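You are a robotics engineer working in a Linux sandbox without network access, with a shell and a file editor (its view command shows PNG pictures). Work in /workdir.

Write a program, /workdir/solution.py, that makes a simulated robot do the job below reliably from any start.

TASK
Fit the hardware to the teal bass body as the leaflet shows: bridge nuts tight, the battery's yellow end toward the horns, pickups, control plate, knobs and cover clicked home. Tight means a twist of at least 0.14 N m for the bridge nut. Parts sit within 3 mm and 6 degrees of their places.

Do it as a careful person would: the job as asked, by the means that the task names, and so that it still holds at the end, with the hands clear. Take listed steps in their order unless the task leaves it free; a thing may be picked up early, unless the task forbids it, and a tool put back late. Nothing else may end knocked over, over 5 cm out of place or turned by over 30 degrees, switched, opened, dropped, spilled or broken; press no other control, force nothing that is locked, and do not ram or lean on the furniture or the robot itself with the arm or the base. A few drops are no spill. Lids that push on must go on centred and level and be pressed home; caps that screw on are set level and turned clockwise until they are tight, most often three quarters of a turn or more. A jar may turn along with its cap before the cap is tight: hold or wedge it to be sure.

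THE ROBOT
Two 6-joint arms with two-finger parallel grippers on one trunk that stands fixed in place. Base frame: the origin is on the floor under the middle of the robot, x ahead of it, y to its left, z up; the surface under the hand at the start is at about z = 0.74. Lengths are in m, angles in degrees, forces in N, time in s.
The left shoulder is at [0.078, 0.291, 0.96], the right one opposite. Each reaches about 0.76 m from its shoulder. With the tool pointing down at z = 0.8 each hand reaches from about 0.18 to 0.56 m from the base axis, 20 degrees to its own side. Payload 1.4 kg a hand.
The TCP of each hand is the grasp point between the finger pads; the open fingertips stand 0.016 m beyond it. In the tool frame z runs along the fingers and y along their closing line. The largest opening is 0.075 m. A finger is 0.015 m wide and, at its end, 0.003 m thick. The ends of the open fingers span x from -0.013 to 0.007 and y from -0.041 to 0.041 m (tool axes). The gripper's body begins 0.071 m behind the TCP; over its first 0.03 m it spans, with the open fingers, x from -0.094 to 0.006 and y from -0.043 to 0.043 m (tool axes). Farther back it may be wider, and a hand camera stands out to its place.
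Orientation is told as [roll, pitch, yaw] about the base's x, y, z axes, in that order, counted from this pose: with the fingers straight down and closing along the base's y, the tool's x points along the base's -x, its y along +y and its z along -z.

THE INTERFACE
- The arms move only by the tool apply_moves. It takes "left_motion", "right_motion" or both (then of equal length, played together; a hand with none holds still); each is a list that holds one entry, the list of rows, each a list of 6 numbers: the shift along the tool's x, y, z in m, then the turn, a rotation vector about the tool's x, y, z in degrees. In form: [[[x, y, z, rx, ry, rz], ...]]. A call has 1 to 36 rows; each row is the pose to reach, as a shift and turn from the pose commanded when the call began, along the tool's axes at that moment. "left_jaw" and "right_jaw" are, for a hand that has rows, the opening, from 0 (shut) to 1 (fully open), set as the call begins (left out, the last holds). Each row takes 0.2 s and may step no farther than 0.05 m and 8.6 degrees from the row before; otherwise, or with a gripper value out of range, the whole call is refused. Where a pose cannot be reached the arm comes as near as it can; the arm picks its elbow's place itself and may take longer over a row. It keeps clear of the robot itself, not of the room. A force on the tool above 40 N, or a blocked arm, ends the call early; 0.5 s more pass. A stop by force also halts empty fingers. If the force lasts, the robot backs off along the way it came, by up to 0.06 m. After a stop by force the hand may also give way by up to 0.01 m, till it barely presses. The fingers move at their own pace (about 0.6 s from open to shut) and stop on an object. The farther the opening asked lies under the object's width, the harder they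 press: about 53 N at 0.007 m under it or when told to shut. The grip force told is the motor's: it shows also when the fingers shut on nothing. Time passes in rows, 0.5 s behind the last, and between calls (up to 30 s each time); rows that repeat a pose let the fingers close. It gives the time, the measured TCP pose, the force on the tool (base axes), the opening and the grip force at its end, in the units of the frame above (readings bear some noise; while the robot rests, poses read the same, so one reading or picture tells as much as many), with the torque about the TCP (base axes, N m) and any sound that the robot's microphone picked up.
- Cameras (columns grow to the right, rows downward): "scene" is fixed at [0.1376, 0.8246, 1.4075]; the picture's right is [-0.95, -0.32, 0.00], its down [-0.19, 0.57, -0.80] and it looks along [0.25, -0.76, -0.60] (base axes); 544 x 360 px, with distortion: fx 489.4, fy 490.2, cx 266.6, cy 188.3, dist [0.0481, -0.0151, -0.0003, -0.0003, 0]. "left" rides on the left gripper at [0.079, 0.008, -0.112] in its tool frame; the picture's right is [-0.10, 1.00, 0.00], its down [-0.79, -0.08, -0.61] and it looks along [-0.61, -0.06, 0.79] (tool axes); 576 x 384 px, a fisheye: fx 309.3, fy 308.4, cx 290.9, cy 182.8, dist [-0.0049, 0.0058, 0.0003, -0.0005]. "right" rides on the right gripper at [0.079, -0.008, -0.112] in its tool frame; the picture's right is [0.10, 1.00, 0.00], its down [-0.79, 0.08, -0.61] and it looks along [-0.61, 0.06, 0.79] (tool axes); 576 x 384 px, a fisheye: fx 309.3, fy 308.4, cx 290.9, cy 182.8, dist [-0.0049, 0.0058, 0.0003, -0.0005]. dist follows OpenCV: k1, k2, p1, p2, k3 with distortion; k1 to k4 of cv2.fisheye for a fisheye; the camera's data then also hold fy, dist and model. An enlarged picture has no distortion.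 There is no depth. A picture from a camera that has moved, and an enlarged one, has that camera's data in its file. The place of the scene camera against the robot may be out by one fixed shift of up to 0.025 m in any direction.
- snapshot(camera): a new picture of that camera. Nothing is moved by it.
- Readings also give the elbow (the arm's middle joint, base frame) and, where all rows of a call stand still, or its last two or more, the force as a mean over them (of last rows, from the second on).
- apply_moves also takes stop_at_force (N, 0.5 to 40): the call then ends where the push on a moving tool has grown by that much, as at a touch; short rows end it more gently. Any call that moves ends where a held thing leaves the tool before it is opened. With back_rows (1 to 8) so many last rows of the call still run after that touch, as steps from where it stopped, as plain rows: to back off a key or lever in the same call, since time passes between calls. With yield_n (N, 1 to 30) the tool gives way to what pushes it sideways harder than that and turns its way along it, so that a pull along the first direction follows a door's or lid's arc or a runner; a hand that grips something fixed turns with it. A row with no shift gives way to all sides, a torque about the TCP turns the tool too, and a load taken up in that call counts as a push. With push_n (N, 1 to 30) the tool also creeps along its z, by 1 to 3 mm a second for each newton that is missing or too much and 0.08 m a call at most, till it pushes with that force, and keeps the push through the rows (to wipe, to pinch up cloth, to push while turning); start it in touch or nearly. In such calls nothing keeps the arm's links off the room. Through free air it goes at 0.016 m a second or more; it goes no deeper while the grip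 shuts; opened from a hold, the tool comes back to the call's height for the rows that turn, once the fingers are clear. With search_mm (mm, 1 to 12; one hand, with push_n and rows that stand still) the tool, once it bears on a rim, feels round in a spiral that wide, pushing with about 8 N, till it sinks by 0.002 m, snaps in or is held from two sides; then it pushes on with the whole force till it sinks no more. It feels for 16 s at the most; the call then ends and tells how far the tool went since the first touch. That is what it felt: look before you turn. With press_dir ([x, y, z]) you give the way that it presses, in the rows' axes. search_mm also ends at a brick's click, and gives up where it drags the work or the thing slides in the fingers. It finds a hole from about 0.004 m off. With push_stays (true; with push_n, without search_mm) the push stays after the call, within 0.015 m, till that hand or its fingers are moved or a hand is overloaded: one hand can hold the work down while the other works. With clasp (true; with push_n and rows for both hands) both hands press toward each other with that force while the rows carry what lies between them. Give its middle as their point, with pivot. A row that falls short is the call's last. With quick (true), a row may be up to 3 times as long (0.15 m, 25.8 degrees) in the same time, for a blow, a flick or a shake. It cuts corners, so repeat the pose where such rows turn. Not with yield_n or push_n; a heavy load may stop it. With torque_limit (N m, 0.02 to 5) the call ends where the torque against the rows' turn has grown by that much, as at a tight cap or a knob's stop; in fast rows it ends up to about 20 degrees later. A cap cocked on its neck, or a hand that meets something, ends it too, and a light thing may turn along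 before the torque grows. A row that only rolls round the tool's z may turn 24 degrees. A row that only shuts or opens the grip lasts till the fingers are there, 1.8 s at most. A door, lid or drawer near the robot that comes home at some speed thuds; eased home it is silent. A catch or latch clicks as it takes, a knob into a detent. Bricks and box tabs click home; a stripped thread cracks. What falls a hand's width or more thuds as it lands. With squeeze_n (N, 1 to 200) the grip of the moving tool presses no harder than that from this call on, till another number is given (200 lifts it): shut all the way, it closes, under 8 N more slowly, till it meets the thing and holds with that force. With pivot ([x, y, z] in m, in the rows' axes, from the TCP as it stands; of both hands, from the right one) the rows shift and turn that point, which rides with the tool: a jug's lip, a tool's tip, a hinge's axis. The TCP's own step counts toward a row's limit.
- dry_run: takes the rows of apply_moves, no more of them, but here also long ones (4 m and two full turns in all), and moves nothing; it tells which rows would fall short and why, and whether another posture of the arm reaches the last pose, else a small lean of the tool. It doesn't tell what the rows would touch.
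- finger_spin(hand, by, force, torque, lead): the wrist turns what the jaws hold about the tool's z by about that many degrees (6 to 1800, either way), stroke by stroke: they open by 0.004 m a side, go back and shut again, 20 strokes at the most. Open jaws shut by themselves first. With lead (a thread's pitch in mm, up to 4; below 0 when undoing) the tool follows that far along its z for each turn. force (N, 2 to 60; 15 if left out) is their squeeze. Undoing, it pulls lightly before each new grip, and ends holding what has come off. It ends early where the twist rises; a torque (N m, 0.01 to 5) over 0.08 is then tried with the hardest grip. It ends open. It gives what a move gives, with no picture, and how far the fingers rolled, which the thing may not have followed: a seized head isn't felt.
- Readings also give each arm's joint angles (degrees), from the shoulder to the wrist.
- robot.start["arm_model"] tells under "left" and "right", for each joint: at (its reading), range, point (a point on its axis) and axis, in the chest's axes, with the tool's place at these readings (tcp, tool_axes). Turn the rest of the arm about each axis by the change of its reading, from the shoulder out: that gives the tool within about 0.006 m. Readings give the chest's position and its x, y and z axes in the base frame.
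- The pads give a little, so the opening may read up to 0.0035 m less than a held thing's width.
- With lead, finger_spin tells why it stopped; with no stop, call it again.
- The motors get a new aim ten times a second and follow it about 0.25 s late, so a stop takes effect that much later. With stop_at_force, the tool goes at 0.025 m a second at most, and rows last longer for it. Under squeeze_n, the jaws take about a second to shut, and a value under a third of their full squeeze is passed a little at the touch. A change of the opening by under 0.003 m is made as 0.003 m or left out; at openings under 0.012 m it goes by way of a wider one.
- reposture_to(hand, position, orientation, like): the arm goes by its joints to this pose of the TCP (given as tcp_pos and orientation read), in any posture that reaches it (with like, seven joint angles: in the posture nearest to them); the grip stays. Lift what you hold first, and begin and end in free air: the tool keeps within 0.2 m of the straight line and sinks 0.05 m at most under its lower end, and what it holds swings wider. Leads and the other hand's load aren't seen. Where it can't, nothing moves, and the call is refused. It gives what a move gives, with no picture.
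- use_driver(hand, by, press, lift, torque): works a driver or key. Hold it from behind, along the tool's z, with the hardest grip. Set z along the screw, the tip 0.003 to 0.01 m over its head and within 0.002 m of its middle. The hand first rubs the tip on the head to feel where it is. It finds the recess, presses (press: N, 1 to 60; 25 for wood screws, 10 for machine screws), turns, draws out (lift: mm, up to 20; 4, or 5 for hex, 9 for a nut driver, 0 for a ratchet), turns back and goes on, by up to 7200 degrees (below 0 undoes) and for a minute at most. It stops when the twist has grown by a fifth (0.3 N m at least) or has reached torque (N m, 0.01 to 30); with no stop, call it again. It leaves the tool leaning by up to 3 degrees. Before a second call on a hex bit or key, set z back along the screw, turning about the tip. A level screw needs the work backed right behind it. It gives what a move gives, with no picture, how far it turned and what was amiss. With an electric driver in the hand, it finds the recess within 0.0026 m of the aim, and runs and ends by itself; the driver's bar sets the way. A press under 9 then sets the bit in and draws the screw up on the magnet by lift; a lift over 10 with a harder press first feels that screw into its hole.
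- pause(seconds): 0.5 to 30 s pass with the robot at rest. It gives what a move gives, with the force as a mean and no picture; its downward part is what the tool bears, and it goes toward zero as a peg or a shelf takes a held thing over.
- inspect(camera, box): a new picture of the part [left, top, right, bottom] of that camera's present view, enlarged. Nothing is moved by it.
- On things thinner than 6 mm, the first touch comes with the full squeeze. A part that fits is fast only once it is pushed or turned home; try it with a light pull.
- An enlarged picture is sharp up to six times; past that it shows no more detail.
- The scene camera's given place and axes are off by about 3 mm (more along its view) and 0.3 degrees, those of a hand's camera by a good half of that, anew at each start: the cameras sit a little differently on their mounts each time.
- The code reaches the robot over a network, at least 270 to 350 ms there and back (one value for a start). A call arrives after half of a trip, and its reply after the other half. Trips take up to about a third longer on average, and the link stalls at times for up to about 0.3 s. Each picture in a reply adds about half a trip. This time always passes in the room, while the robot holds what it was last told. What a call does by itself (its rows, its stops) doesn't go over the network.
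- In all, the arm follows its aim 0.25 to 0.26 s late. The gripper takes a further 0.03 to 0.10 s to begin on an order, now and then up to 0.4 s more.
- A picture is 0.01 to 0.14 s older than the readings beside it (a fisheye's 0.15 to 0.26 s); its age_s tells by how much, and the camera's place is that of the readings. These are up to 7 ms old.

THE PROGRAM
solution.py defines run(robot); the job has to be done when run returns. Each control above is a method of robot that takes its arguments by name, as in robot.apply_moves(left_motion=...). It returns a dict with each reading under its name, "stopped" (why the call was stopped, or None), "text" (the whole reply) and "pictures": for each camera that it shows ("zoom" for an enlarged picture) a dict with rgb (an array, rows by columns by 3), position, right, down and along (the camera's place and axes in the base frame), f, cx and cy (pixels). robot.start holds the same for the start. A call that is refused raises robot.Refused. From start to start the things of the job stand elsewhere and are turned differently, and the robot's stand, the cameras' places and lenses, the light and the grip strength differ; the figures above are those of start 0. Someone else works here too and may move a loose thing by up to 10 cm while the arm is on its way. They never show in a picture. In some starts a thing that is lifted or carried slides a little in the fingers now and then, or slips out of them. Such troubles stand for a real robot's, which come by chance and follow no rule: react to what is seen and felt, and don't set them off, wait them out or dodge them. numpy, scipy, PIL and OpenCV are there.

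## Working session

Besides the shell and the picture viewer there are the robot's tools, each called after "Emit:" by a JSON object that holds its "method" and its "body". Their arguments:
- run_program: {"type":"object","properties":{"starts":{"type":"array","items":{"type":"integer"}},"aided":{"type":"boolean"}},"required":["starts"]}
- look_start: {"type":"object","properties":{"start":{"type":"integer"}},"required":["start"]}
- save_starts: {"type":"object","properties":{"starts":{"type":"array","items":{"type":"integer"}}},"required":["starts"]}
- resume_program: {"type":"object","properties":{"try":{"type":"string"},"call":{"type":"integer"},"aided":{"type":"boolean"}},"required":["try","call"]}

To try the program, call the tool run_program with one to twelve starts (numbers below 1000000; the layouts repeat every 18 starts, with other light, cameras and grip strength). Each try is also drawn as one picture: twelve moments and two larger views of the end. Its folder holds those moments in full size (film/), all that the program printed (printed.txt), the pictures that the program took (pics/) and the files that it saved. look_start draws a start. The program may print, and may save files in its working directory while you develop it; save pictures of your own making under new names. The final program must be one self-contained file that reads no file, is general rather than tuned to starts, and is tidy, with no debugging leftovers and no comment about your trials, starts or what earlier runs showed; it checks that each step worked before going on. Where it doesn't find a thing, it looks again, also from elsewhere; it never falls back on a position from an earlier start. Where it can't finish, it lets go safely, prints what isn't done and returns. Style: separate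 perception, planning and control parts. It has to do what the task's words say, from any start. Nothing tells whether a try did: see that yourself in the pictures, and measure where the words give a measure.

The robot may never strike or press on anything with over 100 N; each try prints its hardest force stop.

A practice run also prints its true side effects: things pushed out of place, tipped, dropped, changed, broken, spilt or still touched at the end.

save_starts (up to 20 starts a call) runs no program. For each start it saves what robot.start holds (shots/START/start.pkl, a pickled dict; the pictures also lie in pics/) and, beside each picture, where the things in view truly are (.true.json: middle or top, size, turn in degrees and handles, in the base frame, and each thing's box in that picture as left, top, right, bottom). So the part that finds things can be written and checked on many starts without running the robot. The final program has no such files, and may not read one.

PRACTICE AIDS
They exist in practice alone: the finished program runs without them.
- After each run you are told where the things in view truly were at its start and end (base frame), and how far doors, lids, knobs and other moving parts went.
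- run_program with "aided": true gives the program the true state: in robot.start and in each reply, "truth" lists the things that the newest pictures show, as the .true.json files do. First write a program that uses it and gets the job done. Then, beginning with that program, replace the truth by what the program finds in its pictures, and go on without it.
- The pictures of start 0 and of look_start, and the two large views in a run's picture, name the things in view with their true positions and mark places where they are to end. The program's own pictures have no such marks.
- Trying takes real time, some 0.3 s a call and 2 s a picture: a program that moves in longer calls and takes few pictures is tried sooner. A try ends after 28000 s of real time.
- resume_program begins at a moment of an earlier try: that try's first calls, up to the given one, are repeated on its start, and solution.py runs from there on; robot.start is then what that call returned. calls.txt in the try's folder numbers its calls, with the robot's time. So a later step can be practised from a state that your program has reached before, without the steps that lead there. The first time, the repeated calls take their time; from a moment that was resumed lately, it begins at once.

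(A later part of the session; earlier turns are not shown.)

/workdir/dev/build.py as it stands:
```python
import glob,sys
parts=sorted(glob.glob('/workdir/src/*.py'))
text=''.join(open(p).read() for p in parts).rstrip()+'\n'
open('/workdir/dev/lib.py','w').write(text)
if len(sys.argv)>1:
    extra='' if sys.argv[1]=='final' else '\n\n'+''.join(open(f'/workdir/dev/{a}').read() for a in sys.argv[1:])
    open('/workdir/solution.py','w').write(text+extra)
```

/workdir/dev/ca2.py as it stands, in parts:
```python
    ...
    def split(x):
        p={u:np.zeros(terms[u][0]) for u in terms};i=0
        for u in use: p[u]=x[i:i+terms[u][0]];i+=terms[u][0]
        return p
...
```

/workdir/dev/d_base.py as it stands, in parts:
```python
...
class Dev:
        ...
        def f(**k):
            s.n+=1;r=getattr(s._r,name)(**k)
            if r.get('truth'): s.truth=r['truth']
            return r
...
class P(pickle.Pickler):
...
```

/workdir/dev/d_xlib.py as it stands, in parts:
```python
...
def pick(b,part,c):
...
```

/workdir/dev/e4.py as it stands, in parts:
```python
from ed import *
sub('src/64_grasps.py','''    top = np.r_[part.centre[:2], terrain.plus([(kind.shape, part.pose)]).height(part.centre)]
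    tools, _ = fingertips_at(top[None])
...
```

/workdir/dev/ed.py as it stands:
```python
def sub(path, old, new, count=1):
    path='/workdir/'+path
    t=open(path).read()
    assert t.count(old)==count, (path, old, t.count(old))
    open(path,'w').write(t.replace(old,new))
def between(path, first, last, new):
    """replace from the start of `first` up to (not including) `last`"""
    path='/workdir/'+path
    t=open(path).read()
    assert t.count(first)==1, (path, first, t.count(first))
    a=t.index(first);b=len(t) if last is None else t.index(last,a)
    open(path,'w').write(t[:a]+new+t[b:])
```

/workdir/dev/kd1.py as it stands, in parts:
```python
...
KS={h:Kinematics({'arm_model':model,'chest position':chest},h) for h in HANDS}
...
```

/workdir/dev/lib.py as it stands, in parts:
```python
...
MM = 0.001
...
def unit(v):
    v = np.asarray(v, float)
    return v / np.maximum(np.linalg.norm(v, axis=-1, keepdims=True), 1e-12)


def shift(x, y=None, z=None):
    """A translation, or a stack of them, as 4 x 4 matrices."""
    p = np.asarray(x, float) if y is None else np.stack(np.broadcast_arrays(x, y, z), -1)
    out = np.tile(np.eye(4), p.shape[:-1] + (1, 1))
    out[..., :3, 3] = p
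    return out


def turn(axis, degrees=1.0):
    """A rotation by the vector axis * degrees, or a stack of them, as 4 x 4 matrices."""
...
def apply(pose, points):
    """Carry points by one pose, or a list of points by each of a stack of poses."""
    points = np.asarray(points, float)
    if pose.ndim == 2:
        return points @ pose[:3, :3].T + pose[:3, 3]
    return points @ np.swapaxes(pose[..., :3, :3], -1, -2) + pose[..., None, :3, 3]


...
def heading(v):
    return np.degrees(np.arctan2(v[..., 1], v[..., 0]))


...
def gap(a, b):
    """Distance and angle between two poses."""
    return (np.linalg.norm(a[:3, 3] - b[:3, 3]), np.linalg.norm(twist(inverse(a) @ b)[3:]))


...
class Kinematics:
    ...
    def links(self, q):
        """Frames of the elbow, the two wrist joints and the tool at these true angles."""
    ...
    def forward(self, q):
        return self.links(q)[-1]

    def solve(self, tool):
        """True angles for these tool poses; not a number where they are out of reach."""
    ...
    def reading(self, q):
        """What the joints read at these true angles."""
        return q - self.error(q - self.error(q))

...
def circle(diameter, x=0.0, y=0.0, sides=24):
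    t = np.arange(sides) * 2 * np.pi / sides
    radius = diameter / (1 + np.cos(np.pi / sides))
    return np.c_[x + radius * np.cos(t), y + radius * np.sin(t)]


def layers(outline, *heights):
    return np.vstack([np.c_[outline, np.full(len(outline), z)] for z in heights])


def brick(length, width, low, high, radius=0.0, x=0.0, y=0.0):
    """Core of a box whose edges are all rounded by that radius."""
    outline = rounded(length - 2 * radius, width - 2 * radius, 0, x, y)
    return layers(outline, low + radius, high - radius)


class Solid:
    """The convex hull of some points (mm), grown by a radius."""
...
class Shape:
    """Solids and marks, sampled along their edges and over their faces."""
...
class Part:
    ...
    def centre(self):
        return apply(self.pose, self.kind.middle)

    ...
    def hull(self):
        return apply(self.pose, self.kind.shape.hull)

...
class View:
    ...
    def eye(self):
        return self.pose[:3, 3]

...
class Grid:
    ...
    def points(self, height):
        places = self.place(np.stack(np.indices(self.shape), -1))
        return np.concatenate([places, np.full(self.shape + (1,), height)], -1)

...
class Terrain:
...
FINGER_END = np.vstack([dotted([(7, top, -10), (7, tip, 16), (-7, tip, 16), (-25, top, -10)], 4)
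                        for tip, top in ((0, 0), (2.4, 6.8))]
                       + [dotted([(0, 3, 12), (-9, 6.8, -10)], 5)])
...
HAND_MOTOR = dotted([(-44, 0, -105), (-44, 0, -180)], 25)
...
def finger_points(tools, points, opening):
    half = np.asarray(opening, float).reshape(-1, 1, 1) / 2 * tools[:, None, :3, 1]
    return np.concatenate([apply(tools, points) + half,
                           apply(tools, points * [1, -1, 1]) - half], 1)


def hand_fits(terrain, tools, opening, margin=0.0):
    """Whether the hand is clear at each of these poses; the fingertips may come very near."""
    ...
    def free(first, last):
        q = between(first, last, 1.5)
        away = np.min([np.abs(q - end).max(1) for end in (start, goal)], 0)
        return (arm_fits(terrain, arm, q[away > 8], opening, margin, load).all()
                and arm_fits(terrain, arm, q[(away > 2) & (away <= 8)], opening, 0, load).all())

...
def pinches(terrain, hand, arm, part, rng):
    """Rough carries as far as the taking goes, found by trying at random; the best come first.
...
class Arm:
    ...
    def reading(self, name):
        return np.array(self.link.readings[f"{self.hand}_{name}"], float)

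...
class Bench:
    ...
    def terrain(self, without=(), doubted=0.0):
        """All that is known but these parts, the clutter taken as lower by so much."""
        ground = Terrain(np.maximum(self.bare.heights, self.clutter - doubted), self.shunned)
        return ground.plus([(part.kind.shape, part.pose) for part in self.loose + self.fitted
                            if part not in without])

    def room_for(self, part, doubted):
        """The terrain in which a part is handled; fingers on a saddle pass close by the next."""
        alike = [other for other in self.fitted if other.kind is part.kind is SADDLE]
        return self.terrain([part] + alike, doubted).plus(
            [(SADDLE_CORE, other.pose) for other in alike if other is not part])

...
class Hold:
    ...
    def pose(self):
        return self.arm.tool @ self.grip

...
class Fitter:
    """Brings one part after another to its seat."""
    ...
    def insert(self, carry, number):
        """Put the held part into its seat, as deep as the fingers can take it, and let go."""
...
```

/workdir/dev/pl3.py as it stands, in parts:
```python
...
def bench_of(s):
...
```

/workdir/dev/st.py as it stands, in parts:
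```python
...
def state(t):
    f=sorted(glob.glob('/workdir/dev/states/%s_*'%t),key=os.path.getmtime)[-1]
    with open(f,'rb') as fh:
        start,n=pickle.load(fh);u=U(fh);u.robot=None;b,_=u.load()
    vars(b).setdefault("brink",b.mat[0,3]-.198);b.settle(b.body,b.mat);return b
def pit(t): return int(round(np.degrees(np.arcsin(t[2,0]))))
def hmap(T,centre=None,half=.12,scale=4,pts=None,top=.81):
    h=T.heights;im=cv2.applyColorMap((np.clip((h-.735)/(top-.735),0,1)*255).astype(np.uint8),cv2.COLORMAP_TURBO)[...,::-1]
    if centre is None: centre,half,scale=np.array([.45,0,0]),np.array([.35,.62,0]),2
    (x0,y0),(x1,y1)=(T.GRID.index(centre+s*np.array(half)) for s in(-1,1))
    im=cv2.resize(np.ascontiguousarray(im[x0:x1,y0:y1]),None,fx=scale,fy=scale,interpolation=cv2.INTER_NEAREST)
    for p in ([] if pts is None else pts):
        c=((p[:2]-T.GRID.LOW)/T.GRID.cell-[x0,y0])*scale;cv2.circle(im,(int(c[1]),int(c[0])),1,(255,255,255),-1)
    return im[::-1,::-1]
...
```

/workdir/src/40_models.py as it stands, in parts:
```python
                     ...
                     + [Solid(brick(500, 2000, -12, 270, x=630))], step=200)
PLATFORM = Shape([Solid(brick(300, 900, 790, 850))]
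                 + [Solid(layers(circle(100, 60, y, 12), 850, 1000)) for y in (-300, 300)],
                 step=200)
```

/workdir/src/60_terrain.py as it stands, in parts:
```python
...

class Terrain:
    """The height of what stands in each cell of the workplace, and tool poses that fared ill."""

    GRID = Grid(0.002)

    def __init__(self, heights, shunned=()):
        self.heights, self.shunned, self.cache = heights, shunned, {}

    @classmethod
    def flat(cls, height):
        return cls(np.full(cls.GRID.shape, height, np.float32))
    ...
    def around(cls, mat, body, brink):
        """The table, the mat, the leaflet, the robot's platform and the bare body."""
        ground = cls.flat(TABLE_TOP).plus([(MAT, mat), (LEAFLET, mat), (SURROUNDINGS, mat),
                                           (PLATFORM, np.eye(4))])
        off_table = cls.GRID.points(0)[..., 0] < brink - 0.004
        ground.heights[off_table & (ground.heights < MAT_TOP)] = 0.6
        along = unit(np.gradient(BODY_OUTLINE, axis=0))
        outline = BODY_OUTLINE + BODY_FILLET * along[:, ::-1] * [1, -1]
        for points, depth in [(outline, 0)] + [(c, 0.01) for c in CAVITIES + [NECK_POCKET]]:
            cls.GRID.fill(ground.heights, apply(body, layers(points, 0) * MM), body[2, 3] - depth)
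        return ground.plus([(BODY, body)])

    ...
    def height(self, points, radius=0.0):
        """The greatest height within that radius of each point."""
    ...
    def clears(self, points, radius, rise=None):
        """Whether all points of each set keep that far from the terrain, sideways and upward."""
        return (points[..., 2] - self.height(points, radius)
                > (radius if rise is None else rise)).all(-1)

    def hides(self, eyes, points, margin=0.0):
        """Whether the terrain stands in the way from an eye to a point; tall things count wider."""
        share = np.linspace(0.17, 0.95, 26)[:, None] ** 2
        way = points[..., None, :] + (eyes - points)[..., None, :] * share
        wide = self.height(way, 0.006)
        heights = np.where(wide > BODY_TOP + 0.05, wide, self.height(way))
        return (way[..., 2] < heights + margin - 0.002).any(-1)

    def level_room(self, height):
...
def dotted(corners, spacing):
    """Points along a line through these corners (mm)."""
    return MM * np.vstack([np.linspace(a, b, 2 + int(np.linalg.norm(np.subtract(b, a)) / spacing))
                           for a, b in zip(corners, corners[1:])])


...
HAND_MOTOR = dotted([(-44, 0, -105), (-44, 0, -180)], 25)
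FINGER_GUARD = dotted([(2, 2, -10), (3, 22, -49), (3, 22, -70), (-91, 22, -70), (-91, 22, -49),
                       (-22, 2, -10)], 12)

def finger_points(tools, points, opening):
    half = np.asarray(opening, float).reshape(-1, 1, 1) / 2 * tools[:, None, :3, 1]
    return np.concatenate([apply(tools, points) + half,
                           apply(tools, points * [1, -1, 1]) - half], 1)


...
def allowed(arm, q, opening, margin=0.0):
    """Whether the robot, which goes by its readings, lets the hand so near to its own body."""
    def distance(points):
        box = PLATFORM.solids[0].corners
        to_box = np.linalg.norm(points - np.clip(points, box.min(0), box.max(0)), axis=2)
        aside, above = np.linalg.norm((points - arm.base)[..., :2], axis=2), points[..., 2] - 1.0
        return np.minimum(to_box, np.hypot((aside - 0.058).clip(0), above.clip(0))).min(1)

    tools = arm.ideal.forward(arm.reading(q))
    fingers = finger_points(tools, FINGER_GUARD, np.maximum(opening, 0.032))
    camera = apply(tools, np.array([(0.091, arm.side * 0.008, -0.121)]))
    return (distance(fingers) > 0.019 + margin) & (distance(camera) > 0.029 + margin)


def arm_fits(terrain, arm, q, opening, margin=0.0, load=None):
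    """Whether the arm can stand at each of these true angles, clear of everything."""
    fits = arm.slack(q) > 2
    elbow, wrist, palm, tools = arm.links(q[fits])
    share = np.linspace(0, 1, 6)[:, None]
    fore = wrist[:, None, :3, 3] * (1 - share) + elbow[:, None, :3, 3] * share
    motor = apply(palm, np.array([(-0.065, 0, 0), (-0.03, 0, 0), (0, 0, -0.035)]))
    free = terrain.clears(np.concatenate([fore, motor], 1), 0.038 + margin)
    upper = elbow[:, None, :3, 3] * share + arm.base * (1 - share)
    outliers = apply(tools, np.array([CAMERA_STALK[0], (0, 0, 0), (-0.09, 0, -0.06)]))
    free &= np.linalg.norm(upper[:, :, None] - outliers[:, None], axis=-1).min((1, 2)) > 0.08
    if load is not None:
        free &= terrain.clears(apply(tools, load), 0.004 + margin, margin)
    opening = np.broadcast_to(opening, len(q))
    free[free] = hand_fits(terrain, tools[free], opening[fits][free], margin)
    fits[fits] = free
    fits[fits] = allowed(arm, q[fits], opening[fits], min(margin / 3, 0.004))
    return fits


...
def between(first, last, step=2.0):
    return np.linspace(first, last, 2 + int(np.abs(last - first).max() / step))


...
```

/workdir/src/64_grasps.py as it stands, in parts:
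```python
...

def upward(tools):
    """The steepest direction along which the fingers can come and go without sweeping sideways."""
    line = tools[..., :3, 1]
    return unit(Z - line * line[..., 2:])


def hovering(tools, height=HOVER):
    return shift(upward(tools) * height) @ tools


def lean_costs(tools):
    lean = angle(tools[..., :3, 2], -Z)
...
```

```bash
cd /workdir/dev; export OMP_NUM_THREADS=1; cat > kd4.py <<'E'
from kd1 import *
import kc1
rows=[(h,T,op) for h,T,op,*_ in C]+[('left',c[0],c[1]) for c in kc1.C]
nc=len(rows);rows+=free[::3]+[('left',f[0],f[1]) for f in kc1.free]
Ts=np.array([r[1] for r in rows]);ops=np.array([r[2] for r in rows]);con=np.arange(len(rows))<nc;side=np.array([1 if r[0]=='left' else -1 for r in rows])
Q=np.array([KS[r[0]].solve(r[1]) for r in rows]);L=[np.array(x) for x in zip(*[KS[r[0]].links(q) for r,q in zip(rows,Q)])]
BX=[float(x) for x in sys.argv[1:4]]
def bd(P):
    d=np.maximum(np.array([-.16,-.46,BX[1]])-P,P-np.array([BX[0],.46,BX[2]]))
    return (np.linalg.norm(np.maximum(d,0),axis=-1)+np.minimum(d.max(-1),0))*1e3
def cd(P,R,top):
    r=np.hypot(P[...,0]-.06,np.abs(P[...,1])-.3)*1e3-R;z=P[...,2]*1e3-top
    return np.hypot(np.maximum(r,0),np.maximum(z,0))+np.minimum(np.maximum(r,z),0)
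def line(*cs): return np.vstack([np.linspace(a,b,7) for a,b in zip(cs,cs[1:])])*MM
def boxpts(a,b,c):
    return np.array([(x,y,z) for x in(-a,0,a) for y in(-b,0,b) for z in(-c,0,c)])*MM
def parts(p):
    R,top,cx,cy,cz,bz,by,fx0,fx1,fy,fz0,fz1,ca,cb,cc=p[:15]
    F=finger_points(Ts,line((7,2,-10),(fx1,fy,fz0),(fx1,fy,fz1),(fx0,fy,fz1),(fx0,fy,fz0),(-25,2,-10)),ops)
    tip=finger_points(Ts,FINGER_END,ops)
    cam=apply(Ts@shift(cx*MM,0,cz*MM)@turn(Y,-37.6),boxpts(ca,cb,cc))+(side*cy*MM)[:,None,None]*Ts[:,None,:3,1]
    blk=apply(Ts,line((7,by,bz),(7,-by,bz),(-95,-by,bz),(-95,by,bz),(7,by,bz)))
    return F,tip,cam,blk,apply(Ts,HAND_MOTOR),L[1][:,None,:3,3]
names='F tip cam blk mot wr'.split()
def dists(p):
    ps=parts(p);m=p[15:21]
    return np.array([bd(P).min(1)-k for P,k in zip(ps,m)]+[cd(P,*p[:2]).min(1)-k for P,k in zip(ps,m)])
def res(p):
    d=dists(p).min(0);return np.where(con,d,np.minimum(d,0))
rng=np.random.default_rng(0);best=None
for it in range(3):
    p0=np.array([60,1000,88,8,-121,-82,43,-93,5,24,-46,-70,8,8,8, 5,3,5,5,33,35.])+rng.normal(0,1.,21)
    r=least_squares(lambda p:np.r_[res(p),.05*(p-p0)],p0,loss='cauchy',f_scale=3,max_nfev=30)
    e=res(r.x);print(round(r.cost),r.x.round(0),np.percentile(np.abs(e[con]),[50,75,90,97]))
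    if best is None or r.cost<best.cost: best=r
e=res(best.x);w=dists(best.x).argmin(0)
for k in range(12):
    x=e[con&(w==k)];f=e[~con&(w==k)]
    if len(x): print(names[k%6],'col' if k>5 else 'box',len(x),np.percentile(x,[0,10,50,90,100]).round(1),'free',f.min(initial=0).round(1))
E
python3 kd4.py .16 .80 .86; python3 kd4.py .15 .79 .85
```

```text
205 89
2188 [  59.  993.   85.    8. -125.  -76.   48.  -92.    6.   25.  -55.  -70.   15.    9.   11.    4.    4.    2.   -3.   30.   35.] [ 1.4   3.12  6.27 12.46]
2188 [  60.  993.   85.    8. -125.  -73.   54.  -92.    6.   25.  -55.  -71.   15.    9.   11.    4.    4.    2.   -7.   29.   37.] [ 1.45  3.14  6.21 12.54]
2187 [  59.  993.   85.    8. -125.  -76.   48.  -92.    6.   25.  -55.  -70.   15.    9.   11.    4.    4.    2.   -3.   29.   37.] [ 1.38  3.09  6.24 12.47]
F box 218 [-9.9 -2.1  0.1  1.8  8.8] free -15.4
tip box 192 [-20.   -4.4   0.6   2.8  18.2] free -21.1
cam box 69 [-4.5 -1.7  0.1  3.8 19.1] free -1.4
blk box 40 [-5.5 -2.7 -0.2  2.1  6.9] free -1.2
F col 62 [-6.9 -5.7 -0.1  6.1 25.6] free -7.2
tip col 16 [-15.5 -13.6  -0.9   4.8   9.7] free -10.0
cam col 74 [-18.3  -7.9   0.2   5.4  16.7] free -25.0
blk col 54 [-8.7 -4.2  0.6  5.8  8.3] free -17.1
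mot col 2 [-0.8 -0.6 -0.   0.6  0.7] free 0.0
205 89
2311 [  50.  984.   92.    9. -120.  -73.   53.  -91.    5.   24.  -54.  -68.    7.    9.   10.   16.   14.   13.    3.   42.   35.] [ 1.42  3.03  5.96 14.39]
2289 [  50.  980.   93.    9. -119.  -77.   51.  -91.    4.   24.  -55.  -64.    5.    6.    7.   17.   14.   17.    5.   44.   37.] [ 1.41  3.02  6.02 14.37]
2289 [  50.  980.   93.    9. -119.  -78.   52.  -91.    4.   24.  -55.  -64.    5.    6.    7.   17.   14.   17.    4.   44.   37.] [ 1.4   3.02  6.02 14.36]
F box 216 [-16.7  -1.8  -0.1   2.    7.5] free -19.2
tip box 197 [-21.6  -3.7   0.5   2.3  19.1] free -27.0
cam box 69 [-4.2 -1.6  0.2  3.6 17.2] free -5.5
blk box 31 [-6.  -4.4 -0.9  1.5  8.2] free 0.0
F col 76 [-6.7 -4.5  0.5  4.9 23. ] free -5.1
tip col 14 [-16.  -14.5  -2.3   3.3   4.3] free -10.6
cam col 74 [-17.7  -8.7   0.5   5.9  21.1] free -25.2
blk col 47 [-9.7 -4.8  1.2  5.7  8.3] free -17.7
mot col 3 [-4.  -3.1  0.6  0.9  1. ] free 0.0
```

```bash
cd /workdir/dev; export OMP_NUM_THREADS=1; cat > /tmp/e1.py <<'E'
import sys;sys.path.insert(0,'/workdir/dev')
from ed import *
sub('src/40_models.py','brick(300, 900, 790, 850)','brick(321, 920, 799, 860)')
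sub('src/40_models.py','60, y, 12), 850, 1000','60, y, 12), 860, 1000')
between('src/60_terrain.py','FINGER_GUARD =','def finger_points','''FINGER_GUARD = dotted([(7, 2, 14), (7, 5, -10), (6, 25, -55), (6, 25, -70), (-92, 25, -70),
                       (-92, 25, -55), (-25, 5, -10), (-7, 2, 14)], 6)
CAMERA_GUARD = apply(shift(0.085, 0, -0.125) @ turn(Y, -37.6),
                     np.array(list(product((-1, 0, 1), repeat=3))) * (15, 9, 11) * MM)


''')
between('src/60_terrain.py','    fingers = finger_points(tools, FINGER_GUARD','def arm_fits','''    hand = np.concatenate([finger_points(tools, FINGER_GUARD, np.maximum(opening, 0.034)),
                           apply(tools, CAMERA_GUARD + 0.008 * arm.side * Y)], 1)
    return distance(hand) > 0.005 + margin


''')
sub('src/60_terrain.py','aside - 0.058','aside - 0.068')
E
python3 /tmp/e1.py; python3 build.py; cat > kd5.py <<'E'
from kd1 import *
import kc1
rows=[(h,T,op) for h,T,op,*_ in C]+[('left',c[0],c[1]) for c in kc1.C]
nc=len(rows);rows+=free[::3]+[('left',f[0],f[1]) for f in kc1.free]
con=np.arange(len(rows))<nc
for K in KS.values(): K.reading=lambda q:q;K.ideal=K
Q=[KS[h].solve(T) for h,T,op in rows]
for m in (-.008,-.004,-.002,0,.002,.004,.008):
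    ok=np.array([allowed(KS[h],q[None],op,m)[0] for (h,T,op),q in zip(rows,Q)])
    print(m,'contacts allowed %.2f'%ok[con].mean(),'free refused %.3f'%(~ok[~con]).mean())
E
python3 kd5.py; sed -n '/^def allowed/,/^def arm_fits/p' ../src/60_terrain.py
```

```text
205 89
-0.008 contacts allowed 1.00 free refused 0.000
-0.004 contacts allowed 0.59 free refused 0.047
-0.002 contacts allowed 0.34 free refused 0.074
0 contacts allowed 0.10 free refused 0.105
0.002 contacts allowed 0.04 free refused 0.146
0.004 contacts allowed 0.02 free refused 0.196
0.008 contacts allowed 0.01 free refused 0.264
def allowed(arm, q, opening, margin=0.0):
    """Whether the robot, which goes by its readings, lets the hand so near to its own body."""
    def distance(points):
        box = PLATFORM.solids[0].corners
        to_box = np.linalg.norm(points - np.clip(points, box.min(0), box.max(0)), axis=2)
        aside, above = np.linalg.norm((points - arm.base)[..., :2], axis=2), points[..., 2] - 1.0
        return np.minimum(to_box, np.hypot((aside - 0.068).clip(0), above.clip(0))).min(1)

    tools = arm.ideal.forward(arm.reading(q))
    hand = np.concatenate([finger_points(tools, FINGER_GUARD, np.maximum(opening, 0.034)),
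                           apply(tools, CAMERA_GUARD + 0.008 * arm.side * Y)], 1)
    return distance(hand) > 0.005 + margin


def arm_fits(terrain, arm, q, opening, margin=0.0, load=None):
```

```bash
cd /workdir/dev; export OMP_NUM_THREADS=1; cat pl3.py; cat pl8.py; (time python3 pl3.py 7) 2>&1 | tail -22 & (python3 pl3.py 14 8 | grep -i "saddle\|^L\|layout"); wait
```

```text
import sys;sys.path.insert(0,'/workdir/dev')
from st import *
from multiprocessing import Pool
INV={}
for f in glob.glob('/workdir/runs/0[3-9]*_start*/log.txt'):
    s=int(f.split('_start')[1].split('/')[0])
    for l in open(f):
        if l.startswith('CHECKPOINT inventory') and s>35: INV[s%18]=l.split()[-1]
class FakeRobot:
    Refused=Exception
    def __init__(s,start): s.start=start
def bench_of(s):
    T=truth_of(s)
    if s in INV: b=state(INV[s])
    else:
        b=Bench(FakeRobot(start_of(s)));t=[t for t in T if t['name']=='bass body'][0]
        body=shift(*t['centre'][:2],BODY_TOP)@turn(Z,t['yaw'])@shift(.0016,.0029,0);b.brink=guess_mat(body)[0,3]-.198;b.settle(body,guess_mat(body))
    vars(b).setdefault('shunned',[])
    if any(t['name']=='bass body' for t in T):
        t=[t for t in T if t['name']=='bass body'][0]
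        fix=b.body@shift(-.0016,-.0029,-.0095)@inverse(shift(*t['centre'][:2],.7825)@turn(Z,t['yaw']))
    for t in T+EXTRA.get(s,[]):
        k=TRUE_NAMES.get(t['name'])
        if k:
            c=apply(fix,t['centre'])
            if b.missing(k)>0 and not any(p.kind is k and np.linalg.norm(p.centre-c)<.015 for p in b.loose):
                b.loose.append(Part(k,grounded(k,fix@shift(t['centre'])@turn(Z,t['yaw'])@turn(X if k in(PLATE,KNOB,NUT) else Y,t['tilt'])@shift(-k.middle))))
    return b
EXTRA={7:[dict(name='string saddle',centre=[.168,.158,.747],yaw=90,tilt=90)]}
def job(s):
    b=bench_of(s);f=Fitter(b);out=[];T0=time.time();J=Job.__new__(Job);J.bench=b
    for k in LEAFLET_ORDER:
        for _ in k.seats:
            n=J.next_seat(k);seat=b.body@k.seat(n)
            ps=[p for p in b.loose if p.kind is k]
            if not ps: b.fitted.append(Part(k,seat,number=n));out.append(k.name+' absent');continue
            p=min(ps,key=lambda p:angle(p.pose[:3,2],Z));line='%s%s T%d:'%(k.name[:9],(p.centre[:2]*1e3).round().astype(int),angle(p.pose[:3,2],Z));t0=time.time();bad=False
            for i in range(6):
                c=f.plan(p,seat)
                if not c: line+=' NONE';bad=True;break
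                if isinstance(c,Drag): line+=' %sDRAG%.1f %s p%d y%d,'%(c.hand[0],c.risk,(c.move*1e3).round(),pit(c.pick),heading(c.pick[:3,0]));p.pose=shift(c.move)@p.pose;bad=True;continue
                line+=' %s%s%.0f/%.1f w%.0f %d>%d'%(c.hand[0],'R'*c.rough,c.cost,c.risk,c.width*1e3,pit(c.pick),pit(c.place));bad|=c.rough or c.risk>4
                if c.rest is None: break
                p.pose=c.rest;line+=' %s,'%('B' if p.hull[:,2].min()>.785 else 'M')
            b.loose.remove(p);b.fitted.append(Part(k,seat,number=n))
            if i>1 or bad: out.append(line+' (%.0fs)'%(time.time()-t0))
    return '%d%s %.0fs: '%(s,'*'*(s in INV),time.time()-T0)+'\n     '.join(out)
if 'pl3' in sys.argv[0]:
    for s in map(int,sys.argv[1:]): print(job(s),flush=True)
from pl3 import *
for s,xy in ((7,(167,157)),(14,(179,149)),(15,(172,375)),(8,(220,-56)),(9,(211,77)),(17,(213,326))):
    b=bench_of(s);f=Fitter(b);p=min(b.loose,key=lambda p:np.linalg.norm(p.centre[:2]*1e3-xy))
    c=f.plan(p,b.body@p.kind.seat(0));arm=b.arms[c.hand];K=arm.kinematics;T=b.terrain(doubted=.015)
    over=approach(T,K,c.pick,c.opening);top=layers(p.hull[:,:2],p.hull[:,2].max());t0=time.time()
    v=vantage(T,K,arm.lens,over,top,b.rng);print(s,show(c),'over',over.round(),(K.forward(over)[:3,3]*1e3).round(),'v',v,time.time()-t0)
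    if v is not None:
        sh,r=in_sight(T,K,arm.lens,v[None],top);print('   ',sh.mean(),r[0,0]*1e3,(K.forward(v)[:3,3]*1e3).round(),pit(K.forward(v)),[w and len(w) for w in (plan_route(T,K,v,over,c.opening,None,m) for m in (.008,.0027))],[w and len(w) for w in (plan_route(T,K,PARKED,v,OPEN,None,m) for m in (.008,.0027))])
    for count,m in ((2500,.035),(25000,.02)):
        pt=p.centre;tg=pt+np.array(list(product((0,-1,1),(0,-1,1),[0])))*p.kind.size/3;tg[:,2]=np.clip(T.height(tg),pt[2]+.004,pt[2]+.05)
        q,sh,r=sight_options(T,K,arm.lens,tg,(.19,.25),m,b.rng,count);print('   look',len(q),sh[:,0].sum(),(sh.mean(1)>.7).sum(),(sh.mean(1)>.99).sum())
7* 57s: saddle[167 157] T89: NONE (28s)
     saddle[219 388] T90: l14/1.0 w20 1>0 M, l8/1.3 w14 30>-52 M, l1/1.1 w16 -8>-8 (6s)

real	0m58.042s
user	0m55.988s
sys	0m1.153s
     saddle[176 150] T90: lR3/2.6 w15 6>6 M, l14/0.9 w14 7>8 M, l8/1.4 w14 30>-52 M, l1/1.1 w16 -8>-8 (18s)
     saddle[220 -56] T89: rR3/3.2 w17 -2>-2 M, r14/1.0 w16 0>0 B, l7/2.3 w16 -60>30 M, l1/1.1 w16 -8>-8 (15s)
     saddle[509 419] T97: l15/1.6 w20 20>-7 M, l8/1.4 w14 30>-52 M, l2/1.1 w16 -8>-8 (7s)
```

```bash
cd /workdir/dev; export OMP_NUM_THREADS=1; cat > pl9.py <<'E'
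from pl3 import *
b=bench_of(7);f=Fitter(b);p=min(b.loose,key=lambda p:np.linalg.norm(p.centre[:2]*1e3-(165,157)))
print(p.centre,p.pose.round(2),p.hull.min(0),p.hull.max(0),b.mat[:3,3],b.body[:3,3],b.brink)
b2=state('1383.5');p2=min(b2.loose,key=lambda p:np.linalg.norm(p.centre[:2]*1e3-(165,157)));print(p2.centre*1e3,p2.pose.round(2),b2.body[:3,3]*1e3)
cv2.imwrite('/tmp/a.png',np.hstack([hmap(x.terrain(),np.array([.27,.2,0]),.15,5)[...,::-1] for x in (b,b2)]))
lib.OUT_OF_BOUNDS=1000
for bb,pp in ((b,p),(b2,p2)):
  K=bb.arms['left'].kinematics
  for d in (0,1):
    T=bb.room_for(pp,d)
    for c in pinches(T,'left',K,pp,bb.rng)[:3]:
        q=K.solve(c.pick)
        print(d,'%.1f'%c.risk,(c.pick[:3,3]*1e3).round(1),pit(c.pick),int(heading(c.pick[:3,0])),'roll %.2f'%c.pick[2,1],c.width,c.opening,'read',((K.ideal.forward(K.reading(q))-c.pick)[:3,3]*1e3).round(1),gap(K.ideal.forward(K.reading(q)),c.pick)[1],hand_fits(T,c.pick[None],c.opening),allowed(K,q[None],c.opening))
E
python3 pl9.py
```

```text
[0.17 0.16 0.75] [[ 0.   -1.    0.    0.17]
 [ 0.    0.    1.    0.15]
 [-1.    0.    0.    0.75]
 [ 0.    0.    0.    1.  ]] [0.16 0.15 0.74] [0.17 0.17 0.76] [ 0.34 -0.03  0.75] [ 0.34 -0.03  0.79] 0.14594051377052886
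[163.3  155.59 747.6 ] [[ 0.   -0.03  1.    0.15]
 [ 1.   -0.03 -0.    0.16]
 [ 0.03  1.    0.03  0.75]
 [ 0.    0.    0.    1.  ]] [342.93 -27.35 792.  ]
```

View /tmp/a.png

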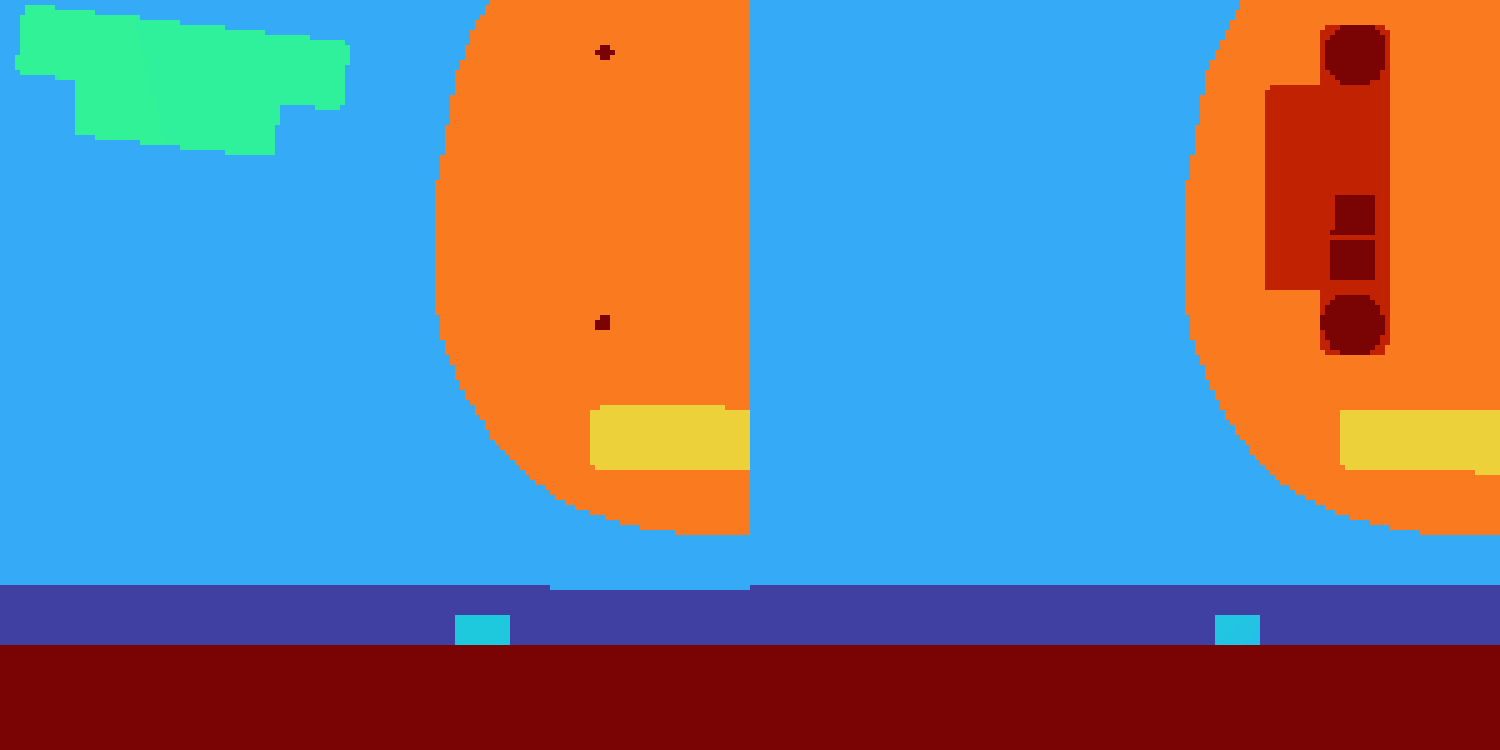

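```bash
cd /workdir/dev; export OMP_NUM_THREADS=1; grep -n "upward\|hovering" ../src/*.py | grep -v "^../src/64\|def " | cut -c1-170; sed -n '/^class Grid/,/^$/p' ../src/*.py; grep -n "class Grid" -A32 ../src/*.py | cut -d- -f3- | head -50; sed -n '/def hides/,/^$/p' ../src/30_shapes.py; sed -n 50,100p ../src/57_spot.py
```

```text
../src/60_terrain.py:61:        """Whether all points of each set keep that far from the terrain, sideways and upward."""
../src/70_control.py:175:        self.glide(hovering(self.tool, height))
../src/70_control.py:185:            self.glide(hovering(tool, left), stride=0.006, bearing=True)
../src/70_control.py:186:            if gap(self.tool, hovering(tool, left))[0] > 0.007:
../src/70_control.py:196:            tools = np.array([hovering(self.tool, 0.025), self.tool @ shift(0, 0, -0.025),
../src/80_handling.py:48:        down = np.r_[upward(tool), 0, 0, 0] * 2.5 * MM
../src/80_handling.py:55:                guess = (shift(pivot - slid * upward(tool)) @ turn(tool[:3, 1], swung)
../src/80_handling.py:136:        above = hovering(tool, max(part.hull[:, 2].max() - tips + 0.005, 0.022))
../src/80_handling.py:145:        arm.glide(hovering(tool, -0.003), stride=0.004, bearing=True)
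../src/80_handling.py:179:        arm.go(bench.terrain(doubted=0.015), arm.kinematics.solve(hovering(tool)), None, 0.008)
../src/80_handling.py:319:        arm.go(terrain, arm.kinematics.solve(hovering(tool, 0.025)), 0.0, 0.006)
../src/80_handling.py:320:        arm.settle_at(hovering(tool, 0.008), 0.001, 3)
../src/80_handling.py:321:        arm.glide(hovering(tool, -0.003), stride=0.003, bearing=True)
../src/80_handling.py:350:        arm.go(bench.terrain(doubted=1), arm.kinematics.solve(hovering(way[len(way) // 2])), OPEN,
class Grid:
    """Square cells over the workplace; rows run along the base's x."""

../src/54_body.py:5:class Grid:
    """Square cells over the workplace; rows run along the base's x."""

    LOW, HIGH = np.array([-0.3, -0.9]), np.array([1.1, 0.9])

    def __init__(self, cell):
        self.cell = cell
        self.shape = tuple(np.round((self.HIGH - self.LOW) / cell).astype(int))

    def place(self, index):
        return self.LOW + (np.asarray(index) + 0.5) * self.cell

    def index(self, points):
        cells = ((points[..., :2] - self.LOW) / self.cell).astype(int)
        return tuple(np.clip(cells[..., k], 0, self.shape[k] - 1) for k in (0, 1))

    def points(self, height):
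        places = self.place(np.stack(np.indices(self.shape), -1))
        return np.concatenate([places, np.full(self.shape + (1,), height)], -1)

    def fill(self, image, outline, value):
        cells = (outline[:, :2] - self.LOW) / self.cell - 0.5
        cv2.fillPoly(image, [np.round(cells[:, ::-1] * 16).astype(np.int32)], value, shift=4)

    def lay_out(self, view, image, height):
        """An image of that view spread over the level at this height; zero where unseen."""
        points = self.points(height)
        ahead = (points - view.eye) @ view.pose[:3, 2] > 0.03
        pixels = np.where(ahead[..., None], view.project(points), -9).astype(np.float32)
        return cv2.remap(image.astype(np.float32), pixels, None, cv2.INTER_LINEAR)


def teal(view):
    def hides(self, eye, points, margin=0.0):
        rate = (points - eye) @ self.planes[:, :3].T
        start = self.planes[:, :3] @ eye + self.planes[:, 3] - margin
        when = -start / np.where(np.abs(rate) < 1e-12, 1e-12, rate)
        enter = np.where(rate < 0, when, 0).max(-1)
        return enter < np.where(rate < 0, 1, np.minimum(when, 1)).min(-1)

    def hides(self, eye, points, margin=0.0):
        hidden = np.zeros(len(points), bool)
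        for solid in self.solids:
            hidden |= solid.hides(eye, points, margin)
        return hidden


    def __init__(self, view, mat, body, brink):
        self.view, self.mat, self.level = view, mat, MAT_TOP
        eye = apply(inverse(mat), view.eye)
        reach = min(0.45, 1.8 * eye[2])
        near = np.linalg.norm(self.PLACES[::4, ::4] - eye, axis=2) < reach
        rows, columns = (np.flatnonzero(near.any(k)) * 4 for k in (1, 0))
        local = self.PLACES[rows[0]:rows[-1] + 1, columns[0]:columns[-1] + 1]
        self.corner, self.points = local[0, 0], apply(mat, local)
        self.pixels = view.project(self.points)
        covered = np.zeros(view.rgb.shape[:2], np.uint8)
        for height in (0, -20, -40):
            outline = view.project(apply(body, layers(BODY_OUTLINE, height) * MM))
            outline = [outline.clip(-3000, 3000).astype(np.int32)]
            cv2.fillPoly(covered, outline, 1)
            cv2.polylines(covered, outline, True, 1, int(0.018 * view.scale(body[:3, 3])))
        coarse = local[::4, ::4].reshape(-1, 3)
        hidden = LEAFLET.hides(eye, coarse, 0.008) | PLATFORM.hides(view.eye, apply(mat, coarse), 0.006)
        hidden = np.kron(hidden.reshape(local[::4, ::4].shape[:2]), np.ones((4, 4), bool))
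        ahead = self.points[..., 0]
        self.inland = ahead + (ahead - view.eye[0]) * (MAT_TOP - TABLE_TOP) / eye[2] - brink
        self.shown = ((self.spread(view.clear() & (covered == 0)) > 0.99) & (self.inland > -0.003)
                      & ((self.pixels > 3) & (self.pixels < view.size - 4)).all(-1)
                      & (np.linalg.norm(local - eye, axis=2) < reach)
                      & ~hidden[:ahead.shape[0], :ahead.shape[1]])
        self.sort_colours(within_mat(local))

    def sort_colours(self, inside):
        """Mark the cells by what they show; inside is how far each lies within the mat."""
        octave = int(np.clip(np.log2(self.view.focal[0] / 300), 0, 2))
        light, warm, green = tones(self.view, self.points, octave)
        slope = np.hypot(*np.gradient(light))
        grey = (np.abs(warm) < 0.13) & (np.abs(green) < 0.04)
        wood = (np.abs(warm - 0.45) < 0.2) & (green > 0.01) & (green < 0.14)
        light = light - self.usual(light, np.where(inside > 0, grey, wood) & self.shown)
        rim = (np.abs(inside) < 0.014) & (warm > 0) & (warm < 0.7) & (np.abs(green - 0.05) < 0.08)
        self.bare = (np.where(inside > 0, grey, wood) | rim) & (light > -1) & (light < 0.4)
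        self.yellow, self.blue = coloured(warm, green)
        hue = np.abs(green + 0.02 - 0.2 * warm)
        unlike = ((light < -0.45) | (light > 0.3) | (warm < -0.09)
                  | (inside < -0.008) & (warm < 0.24))
        self.pale = ((hue < 0.07) & (np.abs(warm) < 0.3) & unlike
                     | (hue < 0.1) & (warm < 0.8) & (light < -0.9)
                     | (slope > 0.07) & (inside > 0.008))
        self.pale &= (cv2.dilate(self.blue.astype(np.uint8), disc(5)) == 0) & ~self.yellow

    def spread(self, image):
        return sample(image.astype(np.float32), self.pixels)

    def behind(self, cells, points):
        """What these cells hold where the view sees the points."""
```

```bash
cd /workdir/dev; export OMP_NUM_THREADS=1; cat > /tmp/e1.py <<'E'
import sys;sys.path.insert(0,'/workdir/dev')
from ed import *
between('src/40_models.py','PLATFORM = Shape',None,'''PLATFORM_FRONT = 0.1605
COLUMNS = [Solid(layers(circle(100, 60, y, 12), 860, 1000)) for y in (-300, 300)]
PLATFORM = Shape([Solid(brick(2 * PLATFORM_FRONT / MM, 920, 799, 860))] + COLUMNS, step=200)
PLATFORM_CORE = Shape([Solid(brick(288, 920, 799, 860))] + COLUMNS, step=200)

''')
sub('src/60_terrain.py','''class Terrain:
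    """The height of what stands in each cell of the workplace, and tool poses that fared ill."""
''','''def from_platform(points):
    """How far each point is from the robot's platform."""
    box = PLATFORM.solids[0].corners
    return np.linalg.norm(points - np.clip(points, box.min(0), box.max(0)), axis=-1)


def near_overhang(points, radius):
    """Which points are within that radius of the platform's front, which overhangs the table."""
    near = np.abs(points[..., 0] - PLATFORM_FRONT + 0.01) < 0.01 + radius
    near[near] = from_platform(points[near]) < radius
    return near


class Terrain:
    """The height of what stands in each cell of the workplace, and tool poses that fared ill."""
''')
sub('src/60_terrain.py','(PLATFORM, np.eye(4))])','(PLATFORM_CORE, np.eye(4))])')
sub('src/60_terrain.py','''        return (points[..., 2] - self.height(points, radius)
                > (radius if rise is None else rise)).all(-1)
''','''        above = points[..., 2] - self.height(points, radius) > (radius if rise is None else rise)
        return (above & ~near_overhang(points, radius)).all(-1)
''')
sub('src/60_terrain.py','''        return (way[..., 2] < heights + margin - 0.002).any(-1)
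''','''        return ((way[..., 2] < heights + margin - 0.002) | near_overhang(way, 0.005)).any(-1)
''')
between('src/60_terrain.py','    def distance(points):','def arm_fits','''    tools = arm.ideal.forward(arm.reading(q))
    hand = np.concatenate([finger_points(tools, FINGER_GUARD, np.maximum(opening, 0.034)),
                           apply(tools, CAMERA_GUARD + 0.008 * arm.side * Y)], 1)
    aside, above = np.linalg.norm((hand - arm.base)[..., :2], axis=2), hand[..., 2] - 1.0
    from_column = np.hypot((aside - 0.068).clip(0), above.clip(0))
    return np.minimum(from_platform(hand), from_column).min(1) > 0.005 + margin


''')
between('src/64_grasps.py','def upward','def hovering','''def upward(tools):
    """The direction along which the fingers can come and go without sweeping sideways.

    It is the steepest one, but for a slant that leads out from under the platform's edge.
    """
    slant = np.clip(0.7 - np.abs(tools[..., 0, 3:] - PLATFORM_FRONT) / 0.05, 0, 0.4)
    line, way = tools[..., :3, 1], Z + slant * X
    return unit(way - line * (line * way).sum(-1, keepdims=True))


''')
E
python3 /tmp/e1.py; python3 build.py; time python3 pl9.py
```

```text
[0.17 0.16 0.75] [[ 0.   -1.    0.    0.17]
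 [ 0.    0.    1.    0.15]
 [-1.    0.    0.    0.75]
 [ 0.    0.    0.    1.  ]] [0.16 0.15 0.74] [0.17 0.17 0.76] [ 0.34 -0.03  0.75] [ 0.34 -0.03  0.79] 0.14594051377052886
[163.3  155.59 747.6 ] [[ 0.   -0.03  1.    0.15]
 [ 1.   -0.03 -0.    0.16]
 [ 0.03  1.    0.03  0.75]
 [ 0.    0.    0.    1.  ]] [342.93 -27.35 792.  ]
0 4.0 [173.4 160.2 766.3] 3 179 roll -0.07 0.02114506703587074 0.036878470655935455 read [ 0.6 -6.4 -0.6] 5.154177129566839 [ True] [ True]
0 4.0 [173.8 159.6 765.6] 3 177 roll -0.09 0.021293866567752284 0.03615061507468126 read [ 0.4 -6.3 -0.6] 5.118198943454751 [ True] [ True]
0 4.1 [174.2 159.7 765.9] 4 177 roll -0.09 0.021088856014894915 0.03668746939841652 read [ 0.4 -6.3 -0.7] 5.121210433245059 [ True] [ True]
1 4.1 [172.6 158.9 765. ] 5 179 roll -0.15 0.021448574750737588 0.037491372061103416 read [ 0.7 -5.9 -0.4] 5.019637302211893 [ True] [ True]
1 4.2 [172.6 159.4 764.8] 4 179 roll -0.13 0.021454867297766946 0.03532202122986107 read [ 0.7 -6.1 -0.4] 5.061177453546975 [ True] [ True]
1 4.2 [171.3 159.2 766.1] 5 178 roll -0.13 0.021298839863734126 0.0345917027823463 read [ 0.6 -6.  -0.6] 5.028216530438828 [ True] [ True]
0 4.4 [171.8 157.6 764.9] 4 178 roll -0.16 0.017519862247518135 0.03284780232928769 read [ 1.2 -5.9  0. ] 5.560447032085412 [ True] [ True]
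0 4.5 [172.5 158.4 764.4] 4 179 roll -0.18 0.01728980690266465 0.032393139343317334 read [ 1.3 -5.8  0.1] 5.538035152818382 [ True] [ True]
0 4.6 [172.8 158.9 764.8] 5 -179 roll -0.17 0.017098588650883338 0.0350557920177797 read [ 1.5 -5.6 -0. ] 5.525940586992792 [ True] [ True]
1 4.6 [172.1 158.8 765. ] 4 178 roll -0.14 0.017065629035119743 0.0287649385817864 read [ 1.1 -6.1 -0.1] 5.605664086906801 [ True] [ True]
1 4.7 [172.6 157.8 764.7] 4 178 roll -0.19 0.01730378110556542 0.03019226182416395 read [ 1.3 -5.7  0.1] 5.525985061646944 [ True] [ True]
1 4.8 [171.1 156.9 765. ] 6 177 roll -0.21 0.017583733968751472 0.030094750467983638 read [ 1.2 -5.6  0.1] 5.461343455943046 [ True] [ True]
real	0m18.674s
user	0m18.283s
sys	0m0.388s
```

```bash
cd /workdir/dev; export OMP_NUM_THREADS=1; cat > /tmp/e1.py <<'E'
import sys;sys.path.insert(0,'/workdir/dev')
from ed import *
between('src/64_grasps.py','    for pose in terrain.shunned:','def approach','''    likeness = sum((np.linalg.norm((tools - pose)[:, :3, 3], axis=1) < 0.03)
                   * np.exp(-2 * ((tools - pose)[:, :3, :3] ** 2).sum((1, 2)))
                   for pose in terrain.shunned)
    return np.where(fits, costs + 3 * np.minimum(likeness, 3), np.inf).reshape(shape)


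''')
E
python3 /tmp/e1.py; python3 build.py; sed -i 's/arm=b.arms\[c.hand\];K/arm=b.arms[c.hand];show=(lambda c:"DRAG") if isinstance(c,Drag) else st.show;K/; 1a import st' pl8.py; time python3 pl8.py & (python3 pl3.py 7 14 8 15 9 17 | grep -i "saddle\|^[0-9]" > /tmp/o2); wait; cat /tmp/o2
```

```text
7 left c4.0 w21 o37 3>3 [301. 291. 760.] over [ 35.   5. 147.  28.  84.  35.] [186. 163. 799.] v [ 21.21  10.33 132.06  37.83  61.27  40.53] 0.1868436336517334
    1.0 [ 28.48   6.93 222.09] [245. 116. 857.] 18 [2, 2] [2, 2]
   look 0 0 0 0
   look 178 163 118 117
14 left c8.9 w14 o25 7>8 [412. 207. 760.] over [ 36.  16. 138.  33.  84.  45.] [189. 152. 793.] v [ 27.55  11.88 135.57  28.16  75.62  54.92] 0.19800257682800293
    1.0 [-16.   -36.33 184.02] [241. 123. 820.] 8 [2, 2] [2, 2]
   look 5 5 5 5
   look 395 364 346 342
15 left c2.3 w20 o40 20>20 [337. 121. 792.] over [-15.  16. 142.  40.  98. -25.] [183. 373. 798.] v [-12.73  18.75 137.92  33.62  99.6  -25.03] 0.2965271472930908
    1.0 [  6.76   6.73 156.47] [234. 383. 786.] 13 [2, 2] [2, 2]
   look 16 15 14 12
   look 400 380 362 346
8 right c3.2 w17 o37 -2>-2 [ 364. -337.  759.] over [ 55.  24. 120.  37.  93.  43.] [207. -58. 800.] v [ 50.11  22.56 118.96  36.4   91.89  45.91] 0.2864391803741455
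    1.0 [-87.98 -12.33 164.14] [232. -56. 812.] -4 [2, 2] [2, 2]
   look 25 25 25 24
   look 400 354 345 326
9 left c2.5 w21 o32 1>1 [352. 222. 759.] over [ 58.  24. 117.  42.  87. -31.] [215.  77. 811.] v None 0.0044252872467041016
   look 16 16 16 16
   look 400 379 367 352
17 left c8.0 w48 o54 15>15 [398. 370. 752.] over [ -7.  15. 137.  43.  92.  -5.] [214. 329. 809.] v [ -7.5   16.06 137.1   43.13  91.63  -3.71] 1.598484992980957
    0.75 [ 17.99 -15.71 171.75] [212. 327. 807.] 16 [2, 2] [2, 2]
   look 102 98 81 20
   look 400 391 332 66
7* 47s: saddle[167 157] T89: lR4/4.0 w21 3>3 M, l8/2.2 w14 -53>29 M, l1/1.1 w16 -8>-8 (21s)
14* 17s: slim pick[ 268 -406] T110: r19/3.0 w32 1>0 B, r11/0.9 w32 30>-60 B, l5/2.1 w20 -60>30 (4s)
     saddle[176 150] T90: l15/1.8 w14 7>8 M, l8/1.4 w14 30>-52 M, l1/1.1 w16 -8>-8 (5s)
8* 37s: slim pick[ 274 -503] T90: r14/1.2 w32 30>-60 B, r7/1.5 w20 -52>38 M, r1/1.1 w20 0>0 (6s)
     saddle[220 -56] T89: rR3/3.2 w17 -2>-2 M, r14/1.0 w16 0>0 B, l7/2.3 w16 -60>30 M, l1/1.1 w16 -8>-8 (13s)
     saddle[509 419] T97: l15/1.6 w20 20>-7 M, l8/1.4 w14 30>-52 M, l2/1.1 w16 -8>-8 (5s)
15* 20s: saddle[172 375] T0: lR2/2.4 w20 16>16 M, l1/1.1 w16 -7>-8 (4s)
9* 39s: slim pick[ 219 -218] T116: rR3/2.8 w35 2>2 M, r15/2.0 w32 -45>41 B, l7/1.4 w20 45>-45 B, r1/1.1 w20 0>0 (11s)
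     saddle[211  77] T88: lR3/2.6 w21 -1>-1 M, l14/1.0 w16 0>0 M, l8/1.6 w16 30>-52 M, l1/1.1 w16 -8>-8 (12s)
     saddle[287 342] T179: l16/1.5 w14 30>-52 B, r8/1.4 w14 30>-52 M, l1/1.1 w16 -8>-8 (6s)
17* 18s: 
real	0m43.432s
user	0m41.836s
sys	0m1.164s
```

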